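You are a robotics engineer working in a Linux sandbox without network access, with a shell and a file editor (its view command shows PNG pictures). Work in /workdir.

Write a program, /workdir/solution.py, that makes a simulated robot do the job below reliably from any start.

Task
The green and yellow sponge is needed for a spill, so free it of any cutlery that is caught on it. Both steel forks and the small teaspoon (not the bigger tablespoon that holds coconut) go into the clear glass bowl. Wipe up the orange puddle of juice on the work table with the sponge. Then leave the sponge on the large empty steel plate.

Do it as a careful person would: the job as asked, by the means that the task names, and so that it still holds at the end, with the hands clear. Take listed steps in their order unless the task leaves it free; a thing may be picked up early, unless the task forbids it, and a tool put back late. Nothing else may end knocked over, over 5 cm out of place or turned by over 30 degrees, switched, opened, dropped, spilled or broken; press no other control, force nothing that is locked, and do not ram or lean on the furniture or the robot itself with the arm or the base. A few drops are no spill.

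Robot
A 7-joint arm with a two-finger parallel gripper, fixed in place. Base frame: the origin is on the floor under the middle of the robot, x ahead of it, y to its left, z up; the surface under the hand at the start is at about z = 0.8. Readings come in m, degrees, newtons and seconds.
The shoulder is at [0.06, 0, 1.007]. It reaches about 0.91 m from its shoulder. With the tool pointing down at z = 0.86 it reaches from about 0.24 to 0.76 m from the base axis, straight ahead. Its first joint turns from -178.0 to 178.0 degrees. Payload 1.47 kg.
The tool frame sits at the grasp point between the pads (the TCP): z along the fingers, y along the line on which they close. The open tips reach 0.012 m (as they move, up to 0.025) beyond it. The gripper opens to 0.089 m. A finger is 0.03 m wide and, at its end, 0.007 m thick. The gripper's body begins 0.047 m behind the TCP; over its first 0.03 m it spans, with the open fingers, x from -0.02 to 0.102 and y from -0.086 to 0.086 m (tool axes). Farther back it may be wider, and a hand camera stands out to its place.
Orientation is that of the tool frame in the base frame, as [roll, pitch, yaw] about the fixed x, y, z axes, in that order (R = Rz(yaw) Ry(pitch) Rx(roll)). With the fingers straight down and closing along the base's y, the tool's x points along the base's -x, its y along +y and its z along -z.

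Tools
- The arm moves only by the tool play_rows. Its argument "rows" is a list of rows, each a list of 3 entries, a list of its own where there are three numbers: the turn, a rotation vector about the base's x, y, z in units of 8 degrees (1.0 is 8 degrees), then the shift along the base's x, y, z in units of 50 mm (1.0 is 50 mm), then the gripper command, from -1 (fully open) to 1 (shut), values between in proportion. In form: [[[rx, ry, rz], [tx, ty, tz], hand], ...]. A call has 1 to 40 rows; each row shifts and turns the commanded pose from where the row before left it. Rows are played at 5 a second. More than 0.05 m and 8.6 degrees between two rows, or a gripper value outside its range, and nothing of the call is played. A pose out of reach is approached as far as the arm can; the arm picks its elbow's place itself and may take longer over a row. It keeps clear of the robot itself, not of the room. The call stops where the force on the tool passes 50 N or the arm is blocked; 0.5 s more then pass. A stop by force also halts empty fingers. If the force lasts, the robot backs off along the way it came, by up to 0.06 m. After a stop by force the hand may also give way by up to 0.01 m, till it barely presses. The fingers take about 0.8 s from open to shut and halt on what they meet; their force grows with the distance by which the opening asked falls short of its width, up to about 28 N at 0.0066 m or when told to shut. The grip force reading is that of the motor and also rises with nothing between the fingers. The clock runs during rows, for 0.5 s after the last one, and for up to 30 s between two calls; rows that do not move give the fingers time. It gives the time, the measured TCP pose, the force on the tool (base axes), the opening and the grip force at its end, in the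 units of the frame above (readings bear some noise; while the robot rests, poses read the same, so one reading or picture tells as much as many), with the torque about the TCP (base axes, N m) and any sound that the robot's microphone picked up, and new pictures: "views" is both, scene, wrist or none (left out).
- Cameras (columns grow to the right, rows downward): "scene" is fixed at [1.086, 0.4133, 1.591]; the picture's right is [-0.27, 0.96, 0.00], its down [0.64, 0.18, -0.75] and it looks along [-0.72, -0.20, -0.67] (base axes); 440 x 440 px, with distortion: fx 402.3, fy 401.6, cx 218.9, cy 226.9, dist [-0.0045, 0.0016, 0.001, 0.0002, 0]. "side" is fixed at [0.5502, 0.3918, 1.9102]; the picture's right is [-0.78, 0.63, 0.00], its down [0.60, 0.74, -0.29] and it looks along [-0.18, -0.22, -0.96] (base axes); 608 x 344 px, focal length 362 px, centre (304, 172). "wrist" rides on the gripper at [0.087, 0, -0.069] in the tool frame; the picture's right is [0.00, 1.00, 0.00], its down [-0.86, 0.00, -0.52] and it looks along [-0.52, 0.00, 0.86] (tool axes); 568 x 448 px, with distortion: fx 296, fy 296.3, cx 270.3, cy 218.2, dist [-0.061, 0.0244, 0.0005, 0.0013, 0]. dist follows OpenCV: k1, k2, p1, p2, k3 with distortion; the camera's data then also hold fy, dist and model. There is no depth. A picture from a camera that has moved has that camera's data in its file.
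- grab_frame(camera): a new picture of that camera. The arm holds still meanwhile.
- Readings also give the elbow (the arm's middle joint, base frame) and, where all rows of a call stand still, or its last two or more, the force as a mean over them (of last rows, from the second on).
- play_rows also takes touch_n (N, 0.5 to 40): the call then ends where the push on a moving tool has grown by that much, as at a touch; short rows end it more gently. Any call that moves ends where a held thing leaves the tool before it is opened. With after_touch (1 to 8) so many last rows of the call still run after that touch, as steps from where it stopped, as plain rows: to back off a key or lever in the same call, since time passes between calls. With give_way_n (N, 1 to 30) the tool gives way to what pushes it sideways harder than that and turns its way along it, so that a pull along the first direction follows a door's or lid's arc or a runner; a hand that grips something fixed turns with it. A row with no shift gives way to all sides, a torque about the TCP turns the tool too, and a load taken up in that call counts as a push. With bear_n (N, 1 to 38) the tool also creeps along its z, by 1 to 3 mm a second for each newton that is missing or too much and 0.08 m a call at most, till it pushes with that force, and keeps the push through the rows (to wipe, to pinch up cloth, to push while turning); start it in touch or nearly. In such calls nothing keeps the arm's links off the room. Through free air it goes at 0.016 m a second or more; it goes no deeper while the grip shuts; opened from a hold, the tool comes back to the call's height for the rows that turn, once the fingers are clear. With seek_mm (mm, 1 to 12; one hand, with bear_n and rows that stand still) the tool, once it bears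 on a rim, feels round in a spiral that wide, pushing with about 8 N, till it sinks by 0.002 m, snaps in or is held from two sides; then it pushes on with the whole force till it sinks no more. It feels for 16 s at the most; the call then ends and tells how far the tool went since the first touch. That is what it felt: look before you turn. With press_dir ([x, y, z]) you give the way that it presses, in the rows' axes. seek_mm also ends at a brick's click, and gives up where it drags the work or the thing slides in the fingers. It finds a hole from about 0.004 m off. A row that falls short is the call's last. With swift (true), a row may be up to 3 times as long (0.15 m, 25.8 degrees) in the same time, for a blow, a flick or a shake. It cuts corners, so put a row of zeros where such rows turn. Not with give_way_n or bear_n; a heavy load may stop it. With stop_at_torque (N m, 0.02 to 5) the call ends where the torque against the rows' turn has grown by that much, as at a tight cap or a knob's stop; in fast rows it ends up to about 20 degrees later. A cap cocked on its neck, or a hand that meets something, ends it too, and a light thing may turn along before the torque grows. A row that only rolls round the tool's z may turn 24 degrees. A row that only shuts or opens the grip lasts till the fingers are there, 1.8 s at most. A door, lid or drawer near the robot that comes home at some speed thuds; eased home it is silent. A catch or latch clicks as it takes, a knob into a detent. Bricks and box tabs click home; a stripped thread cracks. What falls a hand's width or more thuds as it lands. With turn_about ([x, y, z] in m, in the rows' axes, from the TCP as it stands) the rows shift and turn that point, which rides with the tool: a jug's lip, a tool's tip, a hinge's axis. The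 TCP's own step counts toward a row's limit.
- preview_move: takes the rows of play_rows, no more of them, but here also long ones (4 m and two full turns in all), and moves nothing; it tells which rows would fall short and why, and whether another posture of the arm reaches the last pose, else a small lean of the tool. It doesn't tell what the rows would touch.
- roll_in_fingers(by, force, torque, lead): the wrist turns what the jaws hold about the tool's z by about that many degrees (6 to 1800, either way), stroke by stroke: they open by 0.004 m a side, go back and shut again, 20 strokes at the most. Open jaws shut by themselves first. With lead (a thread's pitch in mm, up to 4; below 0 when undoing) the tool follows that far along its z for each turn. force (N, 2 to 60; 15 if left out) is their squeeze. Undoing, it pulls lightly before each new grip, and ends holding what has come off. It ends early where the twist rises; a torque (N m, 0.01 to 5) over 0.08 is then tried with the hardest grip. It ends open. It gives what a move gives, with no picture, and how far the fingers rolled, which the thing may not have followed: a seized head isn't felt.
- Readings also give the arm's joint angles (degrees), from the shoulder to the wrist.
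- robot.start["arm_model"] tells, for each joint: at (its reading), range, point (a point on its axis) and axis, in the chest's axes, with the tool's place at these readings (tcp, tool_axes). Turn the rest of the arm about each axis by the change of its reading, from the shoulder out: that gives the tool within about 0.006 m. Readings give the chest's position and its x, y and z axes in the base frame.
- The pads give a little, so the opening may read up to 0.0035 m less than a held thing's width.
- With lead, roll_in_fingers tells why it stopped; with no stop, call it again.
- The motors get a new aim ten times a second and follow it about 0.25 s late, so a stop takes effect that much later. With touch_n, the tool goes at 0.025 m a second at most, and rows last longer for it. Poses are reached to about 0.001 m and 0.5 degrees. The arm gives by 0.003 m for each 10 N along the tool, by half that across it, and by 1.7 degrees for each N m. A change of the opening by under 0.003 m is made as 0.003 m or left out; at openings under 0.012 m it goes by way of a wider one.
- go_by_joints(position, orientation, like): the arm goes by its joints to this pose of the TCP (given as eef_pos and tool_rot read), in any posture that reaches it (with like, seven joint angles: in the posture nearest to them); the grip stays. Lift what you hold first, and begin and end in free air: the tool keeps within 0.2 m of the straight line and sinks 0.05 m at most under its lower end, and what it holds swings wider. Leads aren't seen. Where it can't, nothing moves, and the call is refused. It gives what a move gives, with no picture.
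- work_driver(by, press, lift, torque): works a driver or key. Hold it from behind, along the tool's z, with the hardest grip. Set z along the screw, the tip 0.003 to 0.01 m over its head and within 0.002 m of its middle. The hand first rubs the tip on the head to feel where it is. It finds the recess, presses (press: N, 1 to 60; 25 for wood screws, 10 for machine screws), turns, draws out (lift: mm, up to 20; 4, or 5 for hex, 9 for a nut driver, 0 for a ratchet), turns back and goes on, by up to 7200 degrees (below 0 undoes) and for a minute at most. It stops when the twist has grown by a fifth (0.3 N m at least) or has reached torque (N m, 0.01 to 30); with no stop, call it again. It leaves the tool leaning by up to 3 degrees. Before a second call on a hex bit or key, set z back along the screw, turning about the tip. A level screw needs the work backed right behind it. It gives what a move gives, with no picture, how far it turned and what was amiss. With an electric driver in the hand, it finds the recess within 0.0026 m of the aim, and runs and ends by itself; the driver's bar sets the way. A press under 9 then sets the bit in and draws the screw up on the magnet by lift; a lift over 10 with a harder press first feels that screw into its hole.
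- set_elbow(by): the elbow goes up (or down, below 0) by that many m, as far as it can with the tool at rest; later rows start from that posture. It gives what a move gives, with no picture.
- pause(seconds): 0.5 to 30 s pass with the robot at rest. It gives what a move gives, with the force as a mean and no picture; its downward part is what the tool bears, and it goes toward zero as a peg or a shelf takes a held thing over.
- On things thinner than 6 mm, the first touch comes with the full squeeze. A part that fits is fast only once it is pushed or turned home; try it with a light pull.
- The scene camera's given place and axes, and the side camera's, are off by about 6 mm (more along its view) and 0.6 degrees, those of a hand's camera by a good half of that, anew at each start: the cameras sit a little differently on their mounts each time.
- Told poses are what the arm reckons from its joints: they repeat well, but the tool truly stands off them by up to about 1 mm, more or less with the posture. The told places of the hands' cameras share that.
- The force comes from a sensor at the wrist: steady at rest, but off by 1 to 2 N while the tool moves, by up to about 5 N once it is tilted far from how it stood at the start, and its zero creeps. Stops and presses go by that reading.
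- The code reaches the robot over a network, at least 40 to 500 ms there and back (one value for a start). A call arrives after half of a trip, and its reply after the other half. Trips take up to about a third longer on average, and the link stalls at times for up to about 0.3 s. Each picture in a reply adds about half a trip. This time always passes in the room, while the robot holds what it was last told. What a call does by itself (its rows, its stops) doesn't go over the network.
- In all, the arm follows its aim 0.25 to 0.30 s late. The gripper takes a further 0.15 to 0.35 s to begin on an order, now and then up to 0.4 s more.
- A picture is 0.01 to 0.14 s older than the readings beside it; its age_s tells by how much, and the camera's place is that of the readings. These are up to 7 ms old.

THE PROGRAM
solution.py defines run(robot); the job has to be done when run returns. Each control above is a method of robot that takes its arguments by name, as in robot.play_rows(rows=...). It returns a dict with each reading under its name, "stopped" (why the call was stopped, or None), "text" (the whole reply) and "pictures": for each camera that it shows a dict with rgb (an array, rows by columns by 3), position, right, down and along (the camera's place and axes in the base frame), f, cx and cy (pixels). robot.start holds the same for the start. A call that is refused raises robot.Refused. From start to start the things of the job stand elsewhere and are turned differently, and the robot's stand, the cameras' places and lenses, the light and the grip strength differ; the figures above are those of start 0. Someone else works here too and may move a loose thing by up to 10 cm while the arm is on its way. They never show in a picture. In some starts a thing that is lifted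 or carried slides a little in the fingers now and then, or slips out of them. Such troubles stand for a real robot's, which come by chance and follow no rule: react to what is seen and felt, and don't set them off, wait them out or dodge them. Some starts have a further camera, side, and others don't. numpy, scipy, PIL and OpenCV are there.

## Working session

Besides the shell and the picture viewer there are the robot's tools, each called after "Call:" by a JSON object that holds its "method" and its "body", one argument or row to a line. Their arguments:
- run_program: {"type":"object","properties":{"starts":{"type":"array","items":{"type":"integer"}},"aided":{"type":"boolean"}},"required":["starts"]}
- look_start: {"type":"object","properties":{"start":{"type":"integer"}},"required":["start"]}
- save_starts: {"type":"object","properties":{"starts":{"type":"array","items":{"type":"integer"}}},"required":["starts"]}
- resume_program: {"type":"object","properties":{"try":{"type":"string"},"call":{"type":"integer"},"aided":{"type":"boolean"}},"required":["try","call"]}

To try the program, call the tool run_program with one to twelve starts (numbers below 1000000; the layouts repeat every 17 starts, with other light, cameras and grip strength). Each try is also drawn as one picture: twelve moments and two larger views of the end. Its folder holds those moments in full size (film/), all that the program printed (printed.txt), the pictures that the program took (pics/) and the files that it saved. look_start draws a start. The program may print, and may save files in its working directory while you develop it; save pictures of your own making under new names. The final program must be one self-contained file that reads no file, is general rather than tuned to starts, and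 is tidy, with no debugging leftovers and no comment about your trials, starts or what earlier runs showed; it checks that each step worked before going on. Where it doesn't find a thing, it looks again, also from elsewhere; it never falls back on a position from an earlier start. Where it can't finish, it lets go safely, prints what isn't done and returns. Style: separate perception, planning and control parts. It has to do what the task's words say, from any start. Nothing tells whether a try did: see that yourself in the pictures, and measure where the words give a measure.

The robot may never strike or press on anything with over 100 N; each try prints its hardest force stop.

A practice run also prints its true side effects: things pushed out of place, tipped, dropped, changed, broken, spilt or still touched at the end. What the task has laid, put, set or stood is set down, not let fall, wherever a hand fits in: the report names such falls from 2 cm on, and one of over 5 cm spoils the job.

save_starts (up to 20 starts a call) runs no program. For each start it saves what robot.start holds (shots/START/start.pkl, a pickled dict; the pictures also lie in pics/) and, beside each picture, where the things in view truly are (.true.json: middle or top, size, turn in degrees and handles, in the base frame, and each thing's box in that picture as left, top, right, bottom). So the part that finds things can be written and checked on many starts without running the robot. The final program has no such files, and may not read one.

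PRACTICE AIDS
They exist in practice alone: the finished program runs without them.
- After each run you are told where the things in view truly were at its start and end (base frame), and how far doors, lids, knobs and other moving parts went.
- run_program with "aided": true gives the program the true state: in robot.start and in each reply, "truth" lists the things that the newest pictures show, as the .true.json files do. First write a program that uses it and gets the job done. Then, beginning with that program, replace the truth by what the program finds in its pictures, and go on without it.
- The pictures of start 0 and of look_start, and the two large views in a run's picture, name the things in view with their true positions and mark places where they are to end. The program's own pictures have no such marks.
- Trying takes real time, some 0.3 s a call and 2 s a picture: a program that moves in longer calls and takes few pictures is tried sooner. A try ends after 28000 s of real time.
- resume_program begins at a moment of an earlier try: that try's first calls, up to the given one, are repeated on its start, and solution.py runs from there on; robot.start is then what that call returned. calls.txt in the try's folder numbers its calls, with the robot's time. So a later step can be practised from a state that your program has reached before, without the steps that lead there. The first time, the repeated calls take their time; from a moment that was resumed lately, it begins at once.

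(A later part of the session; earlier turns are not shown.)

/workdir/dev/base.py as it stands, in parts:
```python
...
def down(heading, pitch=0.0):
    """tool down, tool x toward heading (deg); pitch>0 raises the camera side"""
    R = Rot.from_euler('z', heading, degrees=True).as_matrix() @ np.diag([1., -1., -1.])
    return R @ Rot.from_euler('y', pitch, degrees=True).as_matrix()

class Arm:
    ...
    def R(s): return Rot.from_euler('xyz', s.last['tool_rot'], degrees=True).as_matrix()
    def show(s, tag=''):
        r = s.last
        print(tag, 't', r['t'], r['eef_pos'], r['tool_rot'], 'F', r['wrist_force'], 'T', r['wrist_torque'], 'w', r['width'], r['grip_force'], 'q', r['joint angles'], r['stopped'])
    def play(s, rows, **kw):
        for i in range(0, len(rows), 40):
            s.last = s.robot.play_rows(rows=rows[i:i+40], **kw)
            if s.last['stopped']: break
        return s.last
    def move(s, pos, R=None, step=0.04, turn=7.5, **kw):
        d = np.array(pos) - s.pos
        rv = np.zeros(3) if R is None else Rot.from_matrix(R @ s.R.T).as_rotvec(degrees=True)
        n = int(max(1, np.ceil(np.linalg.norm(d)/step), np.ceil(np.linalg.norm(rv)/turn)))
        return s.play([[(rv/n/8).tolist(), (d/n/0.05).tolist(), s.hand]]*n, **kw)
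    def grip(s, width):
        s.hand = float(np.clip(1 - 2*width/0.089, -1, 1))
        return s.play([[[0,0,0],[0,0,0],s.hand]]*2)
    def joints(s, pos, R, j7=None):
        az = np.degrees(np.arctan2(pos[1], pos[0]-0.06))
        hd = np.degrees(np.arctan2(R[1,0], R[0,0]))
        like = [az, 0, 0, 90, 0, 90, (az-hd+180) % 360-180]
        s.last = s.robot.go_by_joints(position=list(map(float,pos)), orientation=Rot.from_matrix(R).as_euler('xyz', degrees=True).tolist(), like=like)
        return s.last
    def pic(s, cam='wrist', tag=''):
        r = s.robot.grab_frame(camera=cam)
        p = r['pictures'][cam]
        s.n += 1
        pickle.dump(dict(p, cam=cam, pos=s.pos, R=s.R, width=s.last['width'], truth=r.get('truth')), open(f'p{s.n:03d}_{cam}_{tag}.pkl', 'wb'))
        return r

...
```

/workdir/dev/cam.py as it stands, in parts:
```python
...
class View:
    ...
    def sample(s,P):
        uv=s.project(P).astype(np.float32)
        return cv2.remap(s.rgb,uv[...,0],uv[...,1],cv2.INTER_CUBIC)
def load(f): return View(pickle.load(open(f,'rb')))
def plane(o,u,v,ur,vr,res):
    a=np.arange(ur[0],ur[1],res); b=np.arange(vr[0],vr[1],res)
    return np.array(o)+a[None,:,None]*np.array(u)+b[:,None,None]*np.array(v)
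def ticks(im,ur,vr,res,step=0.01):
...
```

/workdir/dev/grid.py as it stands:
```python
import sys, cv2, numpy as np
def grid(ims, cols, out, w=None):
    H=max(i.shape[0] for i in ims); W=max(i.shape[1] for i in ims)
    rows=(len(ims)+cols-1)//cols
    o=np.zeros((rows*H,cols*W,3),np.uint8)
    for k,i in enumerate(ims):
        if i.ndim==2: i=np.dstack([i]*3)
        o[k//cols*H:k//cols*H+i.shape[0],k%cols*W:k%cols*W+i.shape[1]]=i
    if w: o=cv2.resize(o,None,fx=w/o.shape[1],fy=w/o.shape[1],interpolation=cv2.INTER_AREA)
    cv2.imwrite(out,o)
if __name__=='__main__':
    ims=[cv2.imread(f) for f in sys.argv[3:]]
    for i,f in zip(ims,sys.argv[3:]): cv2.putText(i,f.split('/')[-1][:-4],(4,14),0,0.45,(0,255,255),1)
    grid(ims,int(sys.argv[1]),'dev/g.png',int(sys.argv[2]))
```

```bash
cd /workdir; grep -v -e 'glass' runs/004_start0/printed.txt | head -75 | sed 's/ q \[[^]]*\]//; s/None//g' | cut -c1-170 | awk '!s[$0]++'; cd runs/004_start0/pics; ls *wrist.png | tr '\n' ' '; cd /workdir; python3 dev/grid.py 5 2000 $(ls runs/004_start0/pics/*wrist.png | sed -n '2,12p;14,16p;18p;22,26p')
```

```text
 t 4.7 [0.3671, 0.2648, 0.8877] [-180.0, 25.1, 45.4] F [0.7, -0.2, -0.9] T [0.0, 0.12, -0.05] w 0.0888 0.4 
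 t 11.3 [0.4191, 0.421, 0.8693] [179.9, 25.0, -28.8] F [0.2, 0.2, -0.7] T [-0.01, 0.07, 0.03] w 0.0888 0.1 
touch t 24.4 [0.3268, 0.2471, 0.8561] [-179.9, 0.1, 134.9] F [-0.4, 0.0, 1.6] T [-0.02, -0.05, 0.0] w 0.0276 0.1 stopped in row 10: the force on the tool changed by as mu
grip t 27.2 [0.3258, 0.2467, 0.8566] [-179.9, 0.1, 134.9] F [-0.2, 0.1, 0.8] T [0.01, -0.05, 0.0] w 0.0081 27.4 
    fork [0.361, 0.261, 0.838] -40.0 12 [0.823, 0.854] [[0.34, 0.278, 0.835]]
    teaspoon [0.34, 0.233, 0.838] -46.0 9 [0.827, 0.848] [[0.326, 0.246, 0.838]]
    fork [0.403, 0.431, 0.811] -119.0 0 [0.8, 0.822] [[0.416, 0.455, 0.807]]
    sponge [0.345, 0.246, 0.816]   [[0.398, 0.239, 0.828], [0.331, 0.299, 0.803], [0.291, 0.254, 0.817], [0.358, 0.194, 0.828]] 
lift t 29.7 [0.3256, 0.2471, 0.9059] [-179.9, 0.1, 135.0] F [0.0, 0.1, -0.4] T [-0.01, 0.01, -0.01] w 0.0081 27.8 
    fork [0.362, 0.261, 0.838] -40.0 12 [0.823, 0.854] [[0.34, 0.278, 0.835]]
    teaspoon [0.34, 0.233, 0.887] -46.0 9 [0.877, 0.897] [[0.326, 0.247, 0.887]]
    sponge [0.345, 0.246, 0.816]   [[0.398, 0.239, 0.828], [0.331, 0.299, 0.829], [0.291, 0.254, 0.803], [0.358, 0.194, 0.803]] 
over t 36.1 [0.5743, -0.0462, 1.0199] [179.9, -25.0, -4.9] F [0.3, 0.1, 0.7] T [-0.01, 0.08, -0.01] w 0.0081 28.2 
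    teaspoon [0.564, -0.045, 0.994] 174.0 28 [0.955, 1.033] [[0.582, -0.047, 1.003]]
in t 38.2 [0.5749, -0.0453, 0.8896] [-179.9, -25.2, -5.3] F [0.1, -0.5, 0.9] T [0.07, 0.07, 0.03] w 0.0081 27.7 
touch t 40.4 [0.5754, -0.0457, 0.8773] [-179.9, -25.1, -5.3] F [0.0, -0.5, 0.7] T [0.07, 0.04, 0.04] w 0.0081 27.7 stopped in row 7: the force on the tool changed by as m
    teaspoon [0.565, -0.044, 0.853] 173.0 26 [0.816, 0.89] [[0.583, -0.046, 0.86]]
open t 42.5 [0.5743, -0.0458, 0.8768] [-179.9, -25.1, -5.3] F [0.1, -0.3, 1.1] T [0.04, 0.08, 0.01] w 0.0244 0.0 
    teaspoon [0.581, -0.049, 0.834] 166.0 24 [0.799, 0.869] [[0.598, -0.054, 0.841]]
touch t 56.9 [0.3445, 0.2809, 0.8556] [-179.8, -0.1, 135.2] F [0.1, -0.1, 1.8] T [-0.03, 0.04, 0.0] w 0.0276 0.0 stopped in row 10: the force on the tool changed by as mu
grip t 59.6 [0.345, 0.2817, 0.8577] [180.0, -0.1, 135.2] F [-0.1, 0.4, 2.5] T [0.01, -0.03, 0.0] w 0.0032 25.1 
    fork [0.365, 0.264, 0.836] -51.0 80 [0.811, 0.86] [[0.345, 0.283, 0.832]]
    sponge [0.345, 0.248, 0.816]   [[0.397, 0.238, 0.816], [0.334, 0.301, 0.816], [0.291, 0.258, 0.805], [0.355, 0.195, 0.805]] 
lift t 62.1 [0.3442, 0.2808, 0.9053] [-179.8, -0.2, 135.2] F [0.2, 0.1, -0.6] T [0.0, 0.04, 0.01] w 0.0032 24.9 
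    fork [0.364, 0.263, 0.883] -51.0 81 [0.859, 0.908] [[0.344, 0.282, 0.88]]
    sponge [0.344, 0.247, 0.816]   [[0.397, 0.237, 0.829], [0.333, 0.3, 0.819], [0.291, 0.257, 0.829], [0.355, 0.194, 0.817]] 
over t 68.2 [0.6055, -0.0301, 1.021] [179.5, -33.3, 19.9] F [-0.2, 0.2, 1.5] T [-0.08, 0.11, -0.02] w 0.0032 25.4 
    fork [0.596, -0.035, 0.988] -167.0 86 [0.932, 1.043] [[0.619, -0.025, 1.0]]
in t 70.2 [0.6033, -0.0307, 0.9171] [179.7, -33.0, 20.0] F [0.0, -0.4, 1.3] T [-0.01, 0.11, 0.02] w 0.0032 24.4 
touch t 72.6 [0.6034, -0.03, 0.8993] [179.7, -33.0, 20.0] F [0.1, 0.2, 1.5] T [-0.09, 0.14, -0.01] w 0.0032 25.0 stopped in row 8: the force on the tool changed by as muc
    fork [0.595, -0.035, 0.866] -166.0 90 [0.81, 0.922] [[0.618, -0.025, 0.878]]
open t 74.8 [0.6034, -0.0299, 0.8991] [179.7, -33.0, 20.0] F [-0.1, 0.1, 2.0] T [-0.08, 0.14, -0.02] w 0.0248 0.1 
    fork [0.595, -0.034, 0.865] -166.0 82 [0.805, 0.924] [[0.617, -0.024, 0.877]]
    teaspoon [0.581, -0.05, 0.834] 164.0 24 [0.798, 0.87] [[0.598, -0.055, 0.841]]
touch t 89.6 [0.4156, 0.4545, 0.8251] [179.9, 0.0, 60.9] F [0.0, -0.5, 0.8] T [0.02, 0.05, 0.01] w 0.0279 0.2 stopped in row 10: the force on the tool changed by as much 
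grip t 93.2 [0.4154, 0.4555, 0.8252] [179.8, -0.1, 60.9] F [0.0, -0.1, 0.4] T [0.02, -0.02, -0.01] w 0.0096 27.7 
    fork [0.402, 0.432, 0.811] -119.0 0 [0.8, 0.822] [[0.416, 0.456, 0.807]]
lift t 95.7 [0.4152, 0.4549, 0.8746] [179.8, -0.1, 60.9] F [-0.2, 0.0, -0.3] T [0.0, -0.04, 0.0] w 0.0096 28.4 
    fork [0.402, 0.431, 0.86] -119.0 0 [0.849, 0.871] [[0.415, 0.455, 0.856]]
000_wrist.png 003_wrist.png 008_wrist.png 014_wrist.png 016_wrist.png 021_wrist.png 024_wrist.png 028_wrist.png 031_wrist.png 034_wrist.png 037_wrist.png 042_wrist.png 045_wrist.png 050_wrist.png 052_wrist.png 056_wrist.png 059_wrist.png 062_wrist.png 065_wrist.png 070_wrist.png 073_wrist.png 078_wrist.png 080_wrist.png 084_wrist.png 087_wrist.png 090_wrist.png 093_wrist.png 099_wrist.png 
```

View /workdir/dev/g.png

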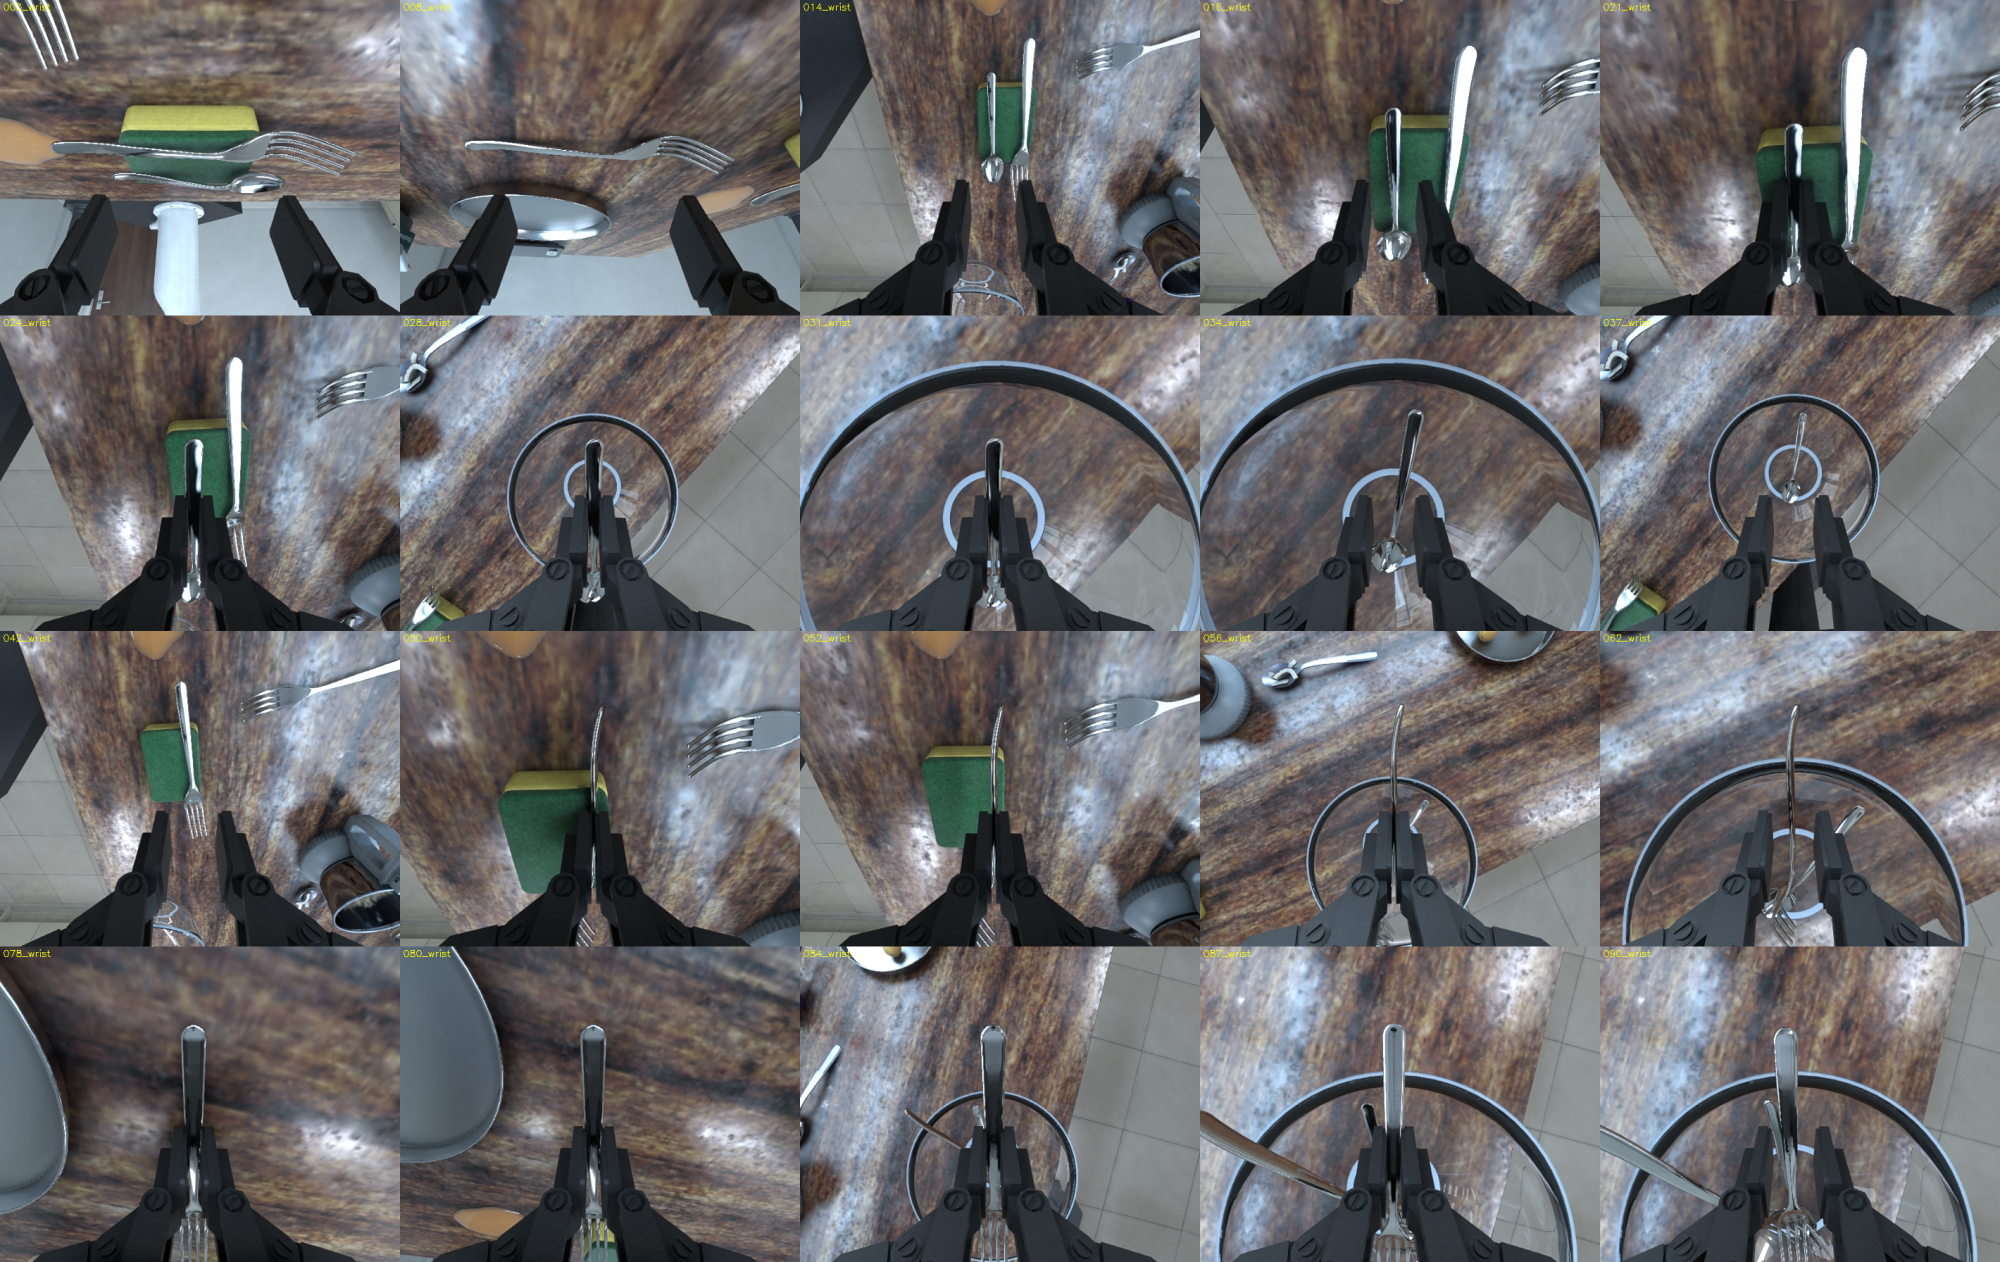

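```bash
cd /workdir; cat > dev/t1.py <<'E'
import sys; sys.path.insert(0,'dev')
from cam import *; from grid import grid
d='runs/004_start0/'
ims=[]
def U(a): return np.array([np.cos(np.radians(a)),np.sin(np.radians(a)),0])
ur,vr,res=(-0.11,0.11),(-0.03,0.015),0.00015
for f,c,yaw in (('p002_wrist_f2side.pkl',[0.403,0.431,0.8],-119),('p001_wrist_f1side.pkl',[0.364,0.262,0.832],-45),('p001_wrist_f1side.pkl',[0.34,0.232,0.832],-45)):
    v=load(d+f)
    ims.append(ticks(v.sample(plane(c,U(yaw),[0,0,-1],ur,vr,res)),ur,vr,res))
v=load('runs/003_start0/p004_wrist_fork.pkl'); vr=(-0.022,0.022)
ims.append(ticks(v.sample(plane([0.403,0.431,0.808],U(-119),U(-119-90),ur,vr,res)),ur,vr,res))
grid([i[:,:,::-1] for i in ims],1,'dev/g.png')
E
python3 dev/t1.py; tail -3 runs/004_start0/calls.txt
cat > dev/exp3.py <<'E'
def unit(d): return np.array([np.cos(np.radians(d)), np.sin(np.radians(d)), 0])
def tr(r):
    for t in r.get('truth', []):
        if t['name'] in ('sponge',): print('   ', t)
def run(robot):
    a = Arm(robot)
    sp = np.array([0.344, 0.247, 0.816])
    a.move([sp[0], sp[1], 0.9], down(135)); a.pic(tag='sponge')
    a.move([sp[0], sp[1], 0.8325], down(135), step=0.01); a.show()
    for w in (0.062, 0.056, 0.05, 0.045):
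        a.grip(w); a.show(w)
    tr(a.pic(tag='grip'))
    a.move(a.pos + [0,0,0.08], step=0.015); a.show('lift'); tr(a.pic(tag='lift')); a.pic('scene')
    pd = sp + unit(135)*0.148 + unit(225)*0.015
    s = pd - unit(135)*0.09
    a.move([pd[0], pd[1], 0.95]); a.pic(tag='before')
    a.move([s[0], s[1], 0.85])
    a.move([s[0], s[1], 0.82], step=0.002, touch_n=3); a.show('touch')
    r = a.play([[[0,0,0], (unit(135)*0.008/0.05).tolist(), a.hand]]*20, bear_n=5); print(r['text']); tr(a.pic(tag='wiped'))
    a.move(a.pos + [0,0,0.1]); a.move([pd[0], pd[1], 0.95]); a.pic(tag='after'); a.pic('scene')
E
cat dev/base.py dev/exp3.py > solution.py
```

```text
78 116.2 s play_rows
79 121.6 s play_rows
80 121.9 s grab_frame
```

View /workdir/dev/g.png

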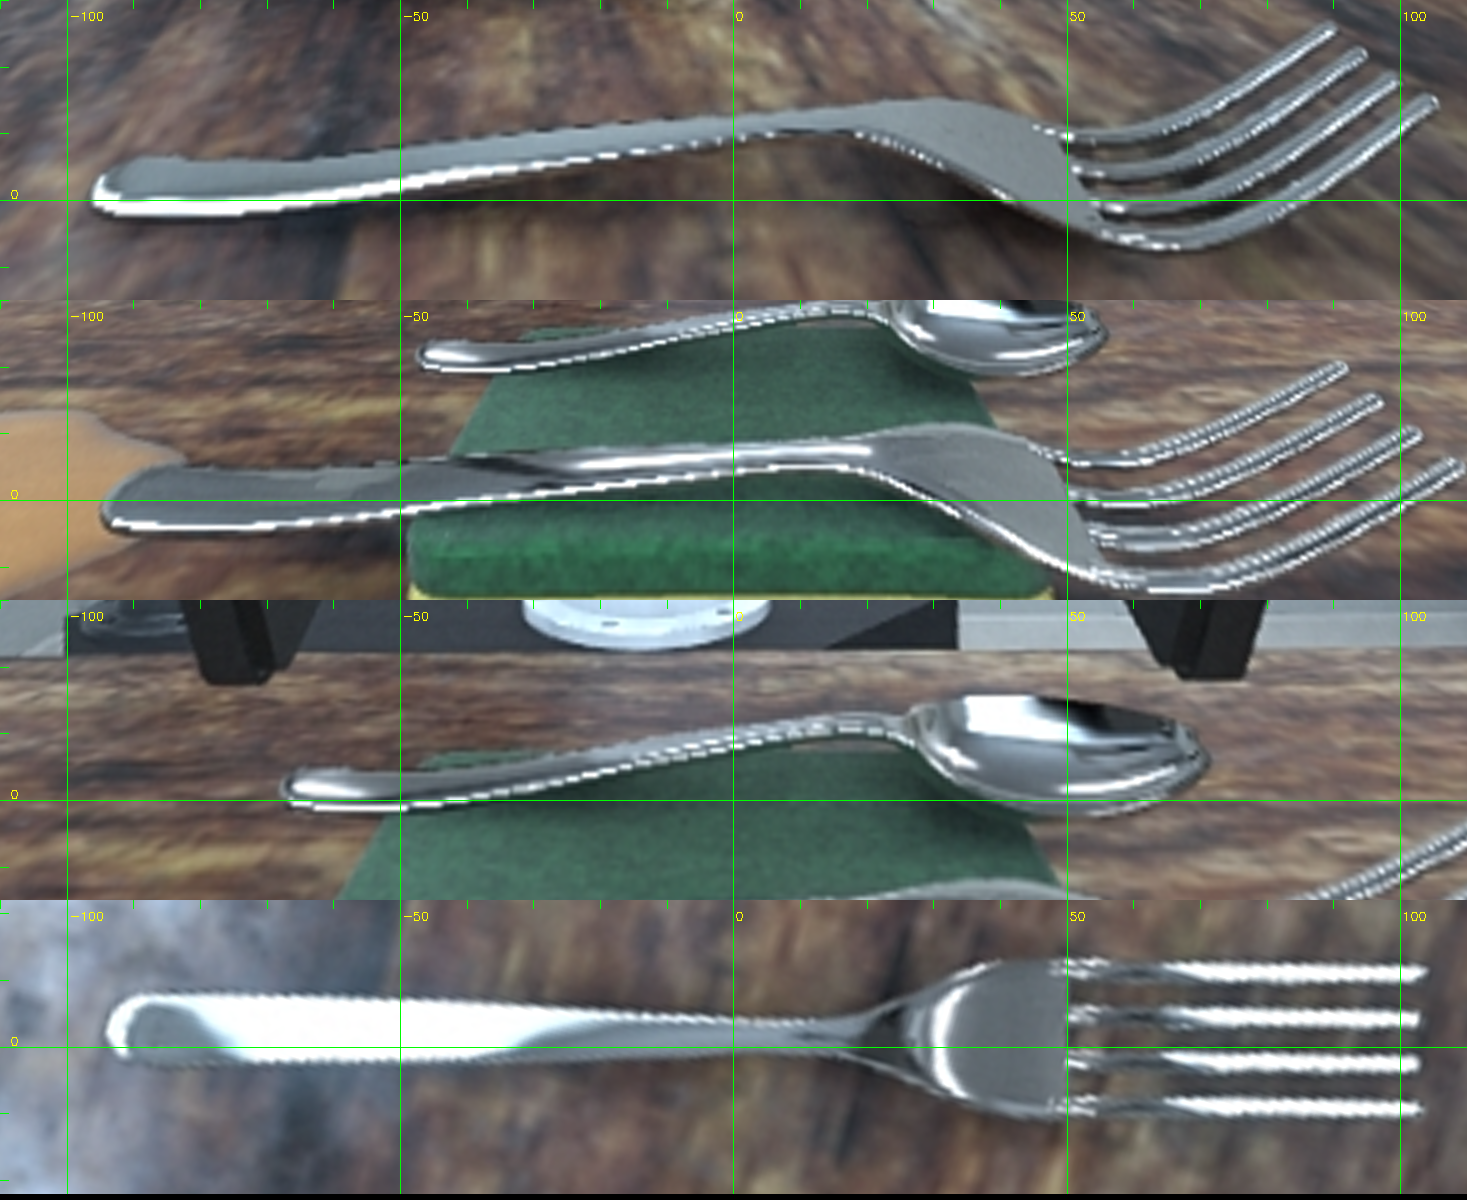

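Call:
{"method": "resume_program", "body": {
  "try": "runs/004_start0",
  "call": 79,
  "aided": true
}}

```text
start 0: the program ran to its end; ended at 152 s after 21 calls; force stops 0; side effects: sponge is still touched; picture: runs/005_start0/film.png
truly, at the start (base frame, m): fork middle [0.364, 0.262, 0.838], turned -45.0 degrees; glass mixing bowl middle [0.563, -0.045, 0.844], turned -107.0 degrees; teaspoon middle [0.34, 0.232, 0.838], turned -45.0 degrees; fork middle [0.403, 0.431, 0.811], turned -119.0 degrees; sponge middle [0.347, 0.247, 0.816]; draining plate middle [0.297, 0.58, 0.809], turned -45.0 degrees; pulse button middle [0.43, 0.687, 0.874], slid to -0.0 (shut 0.0, open 0.004); speed dial middle [0.389, 0.721, 0.868], turned to 0.0 degrees (shut 0.0, open 135.0); lid latch middle [0.614, 0.381, 0.904], slid to 0.0 (shut 0.0, open 0.009); grinder jar lid middle [0.53, 0.601, 0.823], turned -45.0 degrees; kitchen scale tare button middle [0.114, 0.688, 0.819], slid to -0.0 (shut 0.0, open 0.002); drive coupler middle [0.473, 0.785, 0.954], turned to -0.0 degrees (shut 0.0, open 360.0)
truly, at the end (base frame, m): fork middle [0.595, -0.016, 0.865], turned -164.0 degrees; glass mixing bowl middle [0.563, -0.045, 0.844], turned -107.0 degrees; teaspoon middle [0.582, -0.052, 0.835], turned 164.0 degrees; fork middle [0.587, -0.058, 0.865], turned 152.0 degrees; sponge middle [0.23, 0.341, 0.928]; draining plate middle [0.297, 0.58, 0.809], turned -45.0 degrees; kitchen scale tare button middle [0.114, 0.688, 0.819], slid to -0.0 (shut 0.0, open 0.002); lid latch middle [0.614, 0.381, 0.904], slid to 0.0 (shut 0.0, open 0.009); grinder jar lid middle [0.53, 0.601, 0.823], turned -45.0 degrees; speed dial middle [0.389, 0.721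, 0.868], turned to 0.0 degrees (shut 0.0, open 135.0)
truly, parts that move: pulse button slides from 0 (shut) to 4 (open) mm: -0 at the start, -0 to -0 on the way, -0 at the end; speed dial turns from 0 (shut) to 135 (open) degrees: 0 at the start, 0 to 0 on the way, 0 at the end; lid latch slides from 0 (shut) to 9 (open) mm: 0 at the start, 0 to 0 on the way, 0 at the end; kitchen scale tare button slides from 0 (shut) to 2 (open) mm: -0 at the start, -0 to -0 on the way, -0 at the end; drive coupler turns from 0 (shut) to 360 (open) degrees: -0 at the start, -0 to -0 on the way, -0 at the end; jar spindle turns from 0 (shut) to 360 (open) degrees: -0 at the start, -0 to -0 on the way, -0 at the end
 t 125.7 [0.3439, 0.247, 0.8322] [-180.0, -0.1, 134.7] F [0.2, -0.3, 0.4] T [0.03, 0.03, 0.01] w 0.0888 0.1 q [65.0, -4.8, -24.2, 146.8, -3.1, 37.6, -91.3] None
0.062 t 127.5 [0.3439, 0.247, 0.8327] [179.9, 0.0, 135.2] F [0.2, -0.1, 1.3] T [0.05, -0.01, 0.0] w 0.0624 2.0 q [65.0, -4.9, -24.2, 146.8, -3.2, 37.6, -91.8] None
0.056 t 129.1 [0.3443, 0.2471, 0.8335] [179.8, 0.0, 134.9] F [-0.3, -0.4, 3.5] T [0.02, -0.03, 0.0] w 0.0543 5.3 q [64.9, -5.0, -24.2, 146.8, -3.3, 37.6, -91.5] None
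0.05 t 131.1 [0.344, 0.2464, 0.8341] [179.8, -0.3, 134.8] F [0.5, 0.2, 3.1] T [0.02, 0.07, 0.01] w 0.0516 6.9 q [64.8, -5.3, -24.2, 146.9, -3.0, 37.7, -91.8] None
0.045 t 133.0 [0.3439, 0.2468, 0.8343] [179.5, -0.3, 134.8] F [0.5, -0.4, 4.6] T [0.03, 0.03, 0.0] w 0.0472 8.1 q [64.8, -5.4, -24.2, 147.1, -3.0, 37.4, -91.7] None
    {'name': 'sponge', 'centre': [0.344, 0.247, 0.816], 'corners': [[0.397, 0.238, 0.803], [0.334, 0.299, 0.803], [0.292, 0.256, 0.803], [0.354, 0.194, 0.803]], 'top_z': 0.832}
lift t 135.4 [0.3434, 0.2461, 0.9126] [179.6, -0.3, 134.8] F [0.1, -0.3, 0.1] T [0.04, -0.01, 0.0] w 0.0464 6.0 q [66.0, -15.8, -24.3, 141.4, -7.6, 52.9, -87.8] None
    {'name': 'sponge', 'centre': [0.344, 0.247, 0.89], 'corners': [[0.396, 0.238, 0.878], [0.335, 0.299, 0.879], [0.291, 0.255, 0.878], [0.352, 0.194, 0.878]], 'top_z': 0.908}
touch t 142.6 [0.293, 0.2775, 0.8373] [179.8, -0.3, 134.9] F [0.0, -0.2, 1.7] T [0.0, 0.03, -0.01] w 0.0468 7.3 q [67.2, -8.2, -17.6, 149.4, -3.6, 38.2, -82.4] stopped in row 10: the force on the tool changed by as much as was asked; the commanded pose now lies on the row's line, as far along as the tool got
t: 147.4
eef_pos: [0.1798, 0.3908, 0.8331]
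tool_rot: [179.8, -0.2, 134.9]
wrist_force: [2.2, -2.4, 5.1]
wrist_torque: [-0.01, -0.05, 0.0]
width: 0.0472
grip_force: 7.7
joint angles: [77.0, 1.0, -4.0, 140.5, 0.2, 38.3, -62.0]
elbow: [0.077, 0.055, 1.299]
joints allow a turn about the tool's z of: [230.0, -110.0]
chest position: [0.0, -0.0, 1.0072]
chest axes: [[1.0, 0.0, 0.0], [0.0, 1.0, 0.0001], [0.0, -0.0001, 1.0]]
    {'name': 'sponge', 'centre': [0.181, 0.39, 0.816], 'corners': [[0.234, 0.38, 0.804], [0.171, 0.442, 0.828], [0.129, 0.399, 0.828], [0.191, 0.337, 0.804]], 'top_z': 0.833}
```

```bash
cd /workdir; python3 dev/grid.py 4 1800 $(ls runs/005_start0/pics/*.png | grep -v /000_)
```

```text
(no output)
```

View /workdir/dev/g.png

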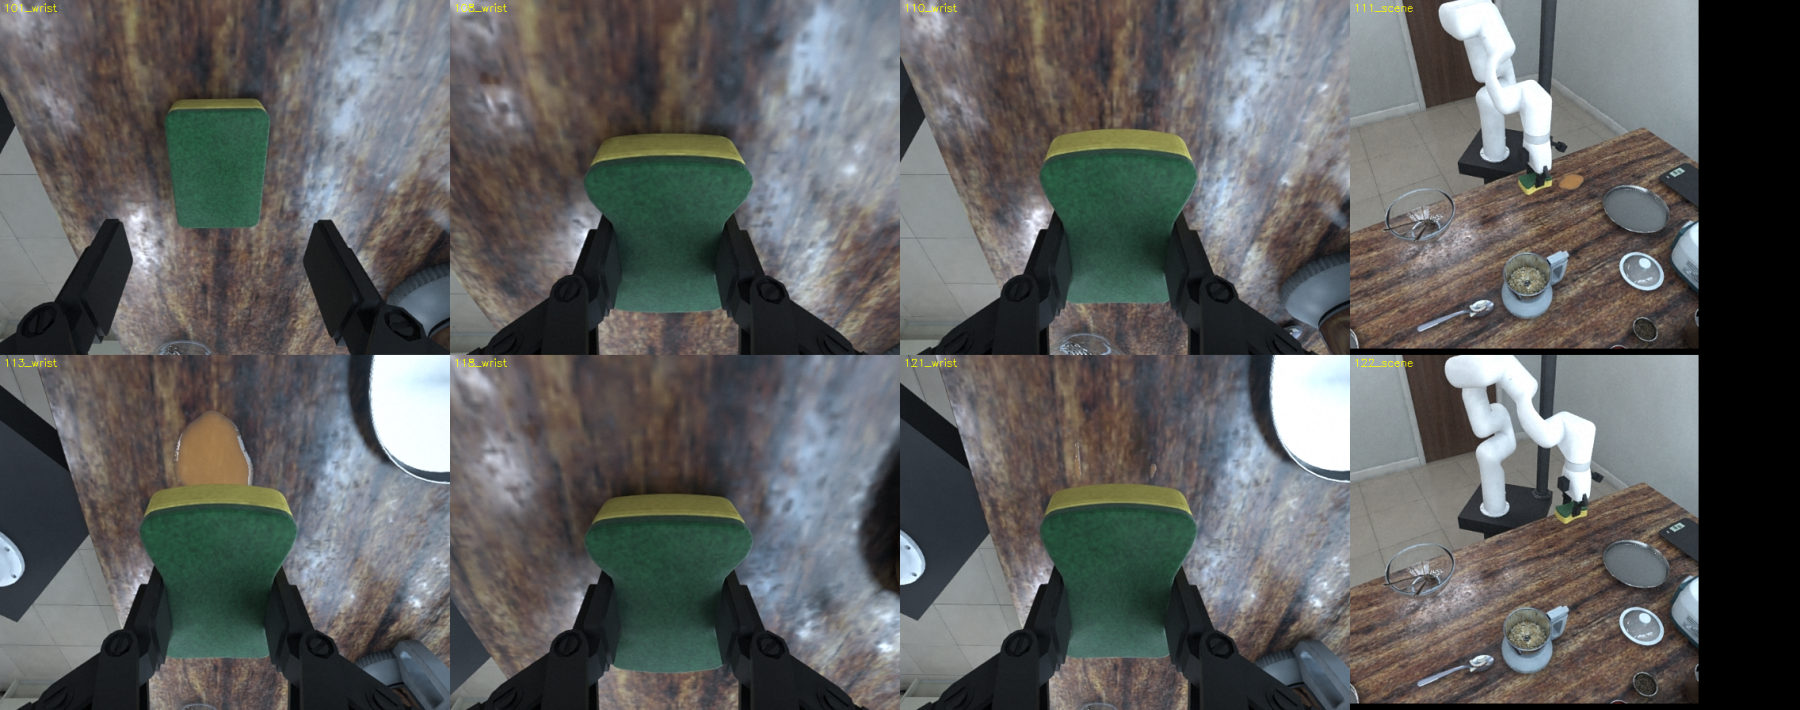

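```bash
cd /workdir; cat > dev/exp4.py <<'E'
def unit(d): return np.array([np.cos(np.radians(d)), np.sin(np.radians(d)), 0])
def run(robot):
    a = Arm(robot)
    f = open('log.txt','w')
    def pv(p, R):
        rv = Rot.from_matrix(R @ a.R.T).as_rotvec(degrees=True)
        r = robot.preview_move(rows=[[(rv/8).tolist(), ((np.array(p)-a.pos)/0.05).tolist(), -1]])
        print({k:v for k,v in r.items() if k not in ('truth','pictures')}, file=f)
    def show(): print(a.last['t'], a.last['eef_pos'], a.last['tool_rot'], a.last['joint angles'], a.last['stopped'], file=f)
    sh = np.array([0.06,0,0])
    first = True
    for az, r in ((-30,0.40),(-5,0.46),(20,0.40),(45,0.46),(70,0.40),(95,0.46)):
        p = sh + unit(az)*r + [0,0,1.17]
        if first: a.joints(p, down(az, 28)); first = False
        else: a.move(p, down(az, 28))
        show(); a.pic(tag='survey')
    a.move([0.45,0.3,1.05], down(40)); show()
    pv([0.45,0.3,0.85], down(40))
    pv([0.65,0.55,0.83], down(40))
    pv([0.24,0.14,0.88], down(40,33))
    a.move([0.45,0.3,1.05], down(140)); show()
    pv([0.45,0.3,1.05], down(218))
    pv([0.45,0.3,1.05], down(260))
    a.move([0.45,0.3,1.05], down(200)); show()
    a.move([0.45,0.3,1.05], down(218)); show()
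    a.move([0.45,0.3,0.9], down(218)); show()
    a.move([0.45,0.3,0.9], down(235)); show()
    a.move([0.45,0.3,1.0], down(260)); show()
    f.close()
E
cat dev/base.py dev/exp4.py > solution.py
```

```text
(no output)
```

Call:
{"method": "run_program", "body": {
  "starts": [4],
  "aided": true
}}

```text
start 4: the program ran to its end; ended at 28 s after 24 calls; force stops 0; side effects: sponge was laid on the spill, not wiped over it; picture: runs/006_start4/film.png
truly, at the start (base frame, m): fork middle [0.364, 0.262, 0.838], turned -45.0 degrees; glass mixing bowl middle [0.636, 0.042, 0.844], turned -52.0 degrees; teaspoon middle [0.34, 0.232, 0.838], turned -45.0 degrees; fork middle [0.448, 0.16, 0.811], turned 85.0 degrees; sponge middle [0.347, 0.247, 0.816]; draining plate middle [0.297, 0.58, 0.809], turned -45.0 degrees
truly, at the end (base frame, m): fork middle [0.364, 0.262, 0.838], turned -45.0 degrees; glass mixing bowl middle [0.636, 0.042, 0.844], turned -52.0 degrees; teaspoon middle [0.34, 0.232, 0.838], turned -45.0 degrees; fork middle [0.448, 0.16, 0.811], turned 85.0 degrees; sponge middle [0.347, 0.247, 0.816]; draining plate middle [0.297, 0.58, 0.809], turned -45.0 degrees; lid latch middle [0.614, 0.381, 0.904], slid to 0.0 (shut 0.0, open 0.009); grinder jar middle [0.665, 0.329, 0.856], turned -45.0 degrees; jar spindle middle [0.681, 0.312, 0.831], turned to -0.0 degrees (shut 0.0, open 360.0); grinder jar lid middle [0.53, 0.601, 0.823], turned -45.0 degrees; coconut slice middle [0.744, 0.21, 0.806], turned -56.0 degrees; coconut slice middle [0.755, 0.206, 0.811], turned -57.0 degrees; coconut slice middle [0.763, 0.213, 0.808], turned -55.0 degrees; pulse button middle [0.43, 0.687, 0.874], slid to -0.0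 (shut 0.0, open 0.004); tablespoon middle [0.789, 0.16, 0.809], turned -56.0 degrees; cumin bowl middle [0.7, 0.608, 0.811], turned -45.0 degrees
truly, parts that move: lid latch slides from 0 (shut) to 9 (open) mm: 0 at the start, 0 to 0 on the way, 0 at the end; kitchen scale tare button slides from 0 (shut) to 2 (open) mm: -0 at the start, -0 to -0 on the way, -0 at the end; jar spindle turns from 0 (shut) to 360 (open) degrees: -0 at the start, -0 to -0 on the way, -0 at the end; speed dial turns from 0 (shut) to 135 (open) degrees: 0 at the start, 0 to 0 on the way, 0 at the end; pulse button slides from 0 (shut) to 4 (open) mm: -0 at the start, -0 to -0 on the way, -0 at the end
```

```bash
cd /workdir; cat runs/006_start4/log.txt; python3 dev/grid.py 3 1500 $(ls runs/006_start4/pics/*.png | grep -v /000_)
```

```text
3.4 [0.4067, -0.1999, 1.1695] [179.8, -27.9, -29.7] [-21.7, -35.3, -5.6, 125.4, -5.3, 62.0, 4.0] None
5.2 [0.5182, -0.0391, 1.1711] [179.9, -27.9, -5.3] [-8.7, -23.7, 3.1, 117.0, 1.5, 58.7, -0.7] None
7.0 [0.4346, 0.1363, 1.1687] [-179.8, -28.4, 20.2] [5.3, -36.5, 9.8, 126.2, 9.8, 61.8, -8.0] None
8.8 [0.3859, 0.325, 1.171] [-179.9, -27.5, 44.6] [16.5, -25.5, 21.7, 116.2, 13.8, 60.6, -10.0] None
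10.6 [0.1964, 0.3763, 1.1703] [179.9, -28.3, 70.1] [31.9, -40.5, 24.5, 124.7, 24.8, 66.2, -19.9] None
12.5 [0.0203, 0.458, 1.1696] [-180.0, -28.0, 95.3] [42.2, -32.6, 37.6, 115.9, 29.3, 64.6, -22.0] None
15.7 [0.4503, 0.3003, 1.05] [-179.9, -0.2, 40.0] [14.3, 2.5, 23.8, 100.7, -0.9, 76.8, -1.7] None
{'stopped': None, 'text': 'every row is in reach', 'every row is in reach': ''}
{'stopped': None, 'text': 'would fall short: row 1 (row 1: the arm is stretched; short by 0.117 m and 0.0 degrees; no clear posture reaches the last pose from here)', 'would fall short': 'row 1 (row 1: the arm is stretched; short by 0.117 m and 0.0 degrees; no clear posture reaches the last pose from here)'}
{'stopped': None, 'text': 'would fall short: row 1 (row 1: joint 2, 4 at its end (1 is at the shoulder); short by 0.036 m and 4.0 degrees; another posture of the arm reaches the last pose)', 'would fall short': 'row 1 (row 1: joint 2, 4 at its end (1 is at the shoulder); short by 0.036 m and 4.0 degrees; another posture of the arm reaches the last pose)'}
19.4 [0.4503, 0.2995, 1.0494] [179.8, 0.1, 139.9] [12.7, 2.4, 25.4, 100.9, -1.1, 76.7, -101.5] None
{'stopped': None, 'text': 'every row is in reach', 'every row is in reach': ''}
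{'stopped': None, 'text': 'every row is in reach', 'every row is in reach': ''}
22.1 [0.4501, 0.3008, 1.0502] [-179.8, 0.0, -160.1] [11.8, 2.9, 26.7, 100.2, -1.5, 77.3, -161.1] None
23.6 [0.449, 0.3, 1.0502] [179.9, 0.1, -142.1] [-36.7, 10.2, 80.2, 100.5, -10.3, 77.8, -172.5] None
25.0 [0.4507, 0.3007, 0.8998] [179.9, -0.1, -141.8] [-25.3, 21.2, 68.0, 117.0, -23.4, 57.2, -163.7] None
26.3 [0.4504, 0.2997, 0.9006] [180.0, 0.1, -125.0] [-31.5, 28.7, 76.8, 116.6, -32.4, 60.5, -174.2] None
27.7 [0.4498, 0.2995, 1.0007] [-180.0, 0.6, -100.2] [-23.3, 80.6, 118.6, 101.7, -73.5, 114.8, -175.2] None
```

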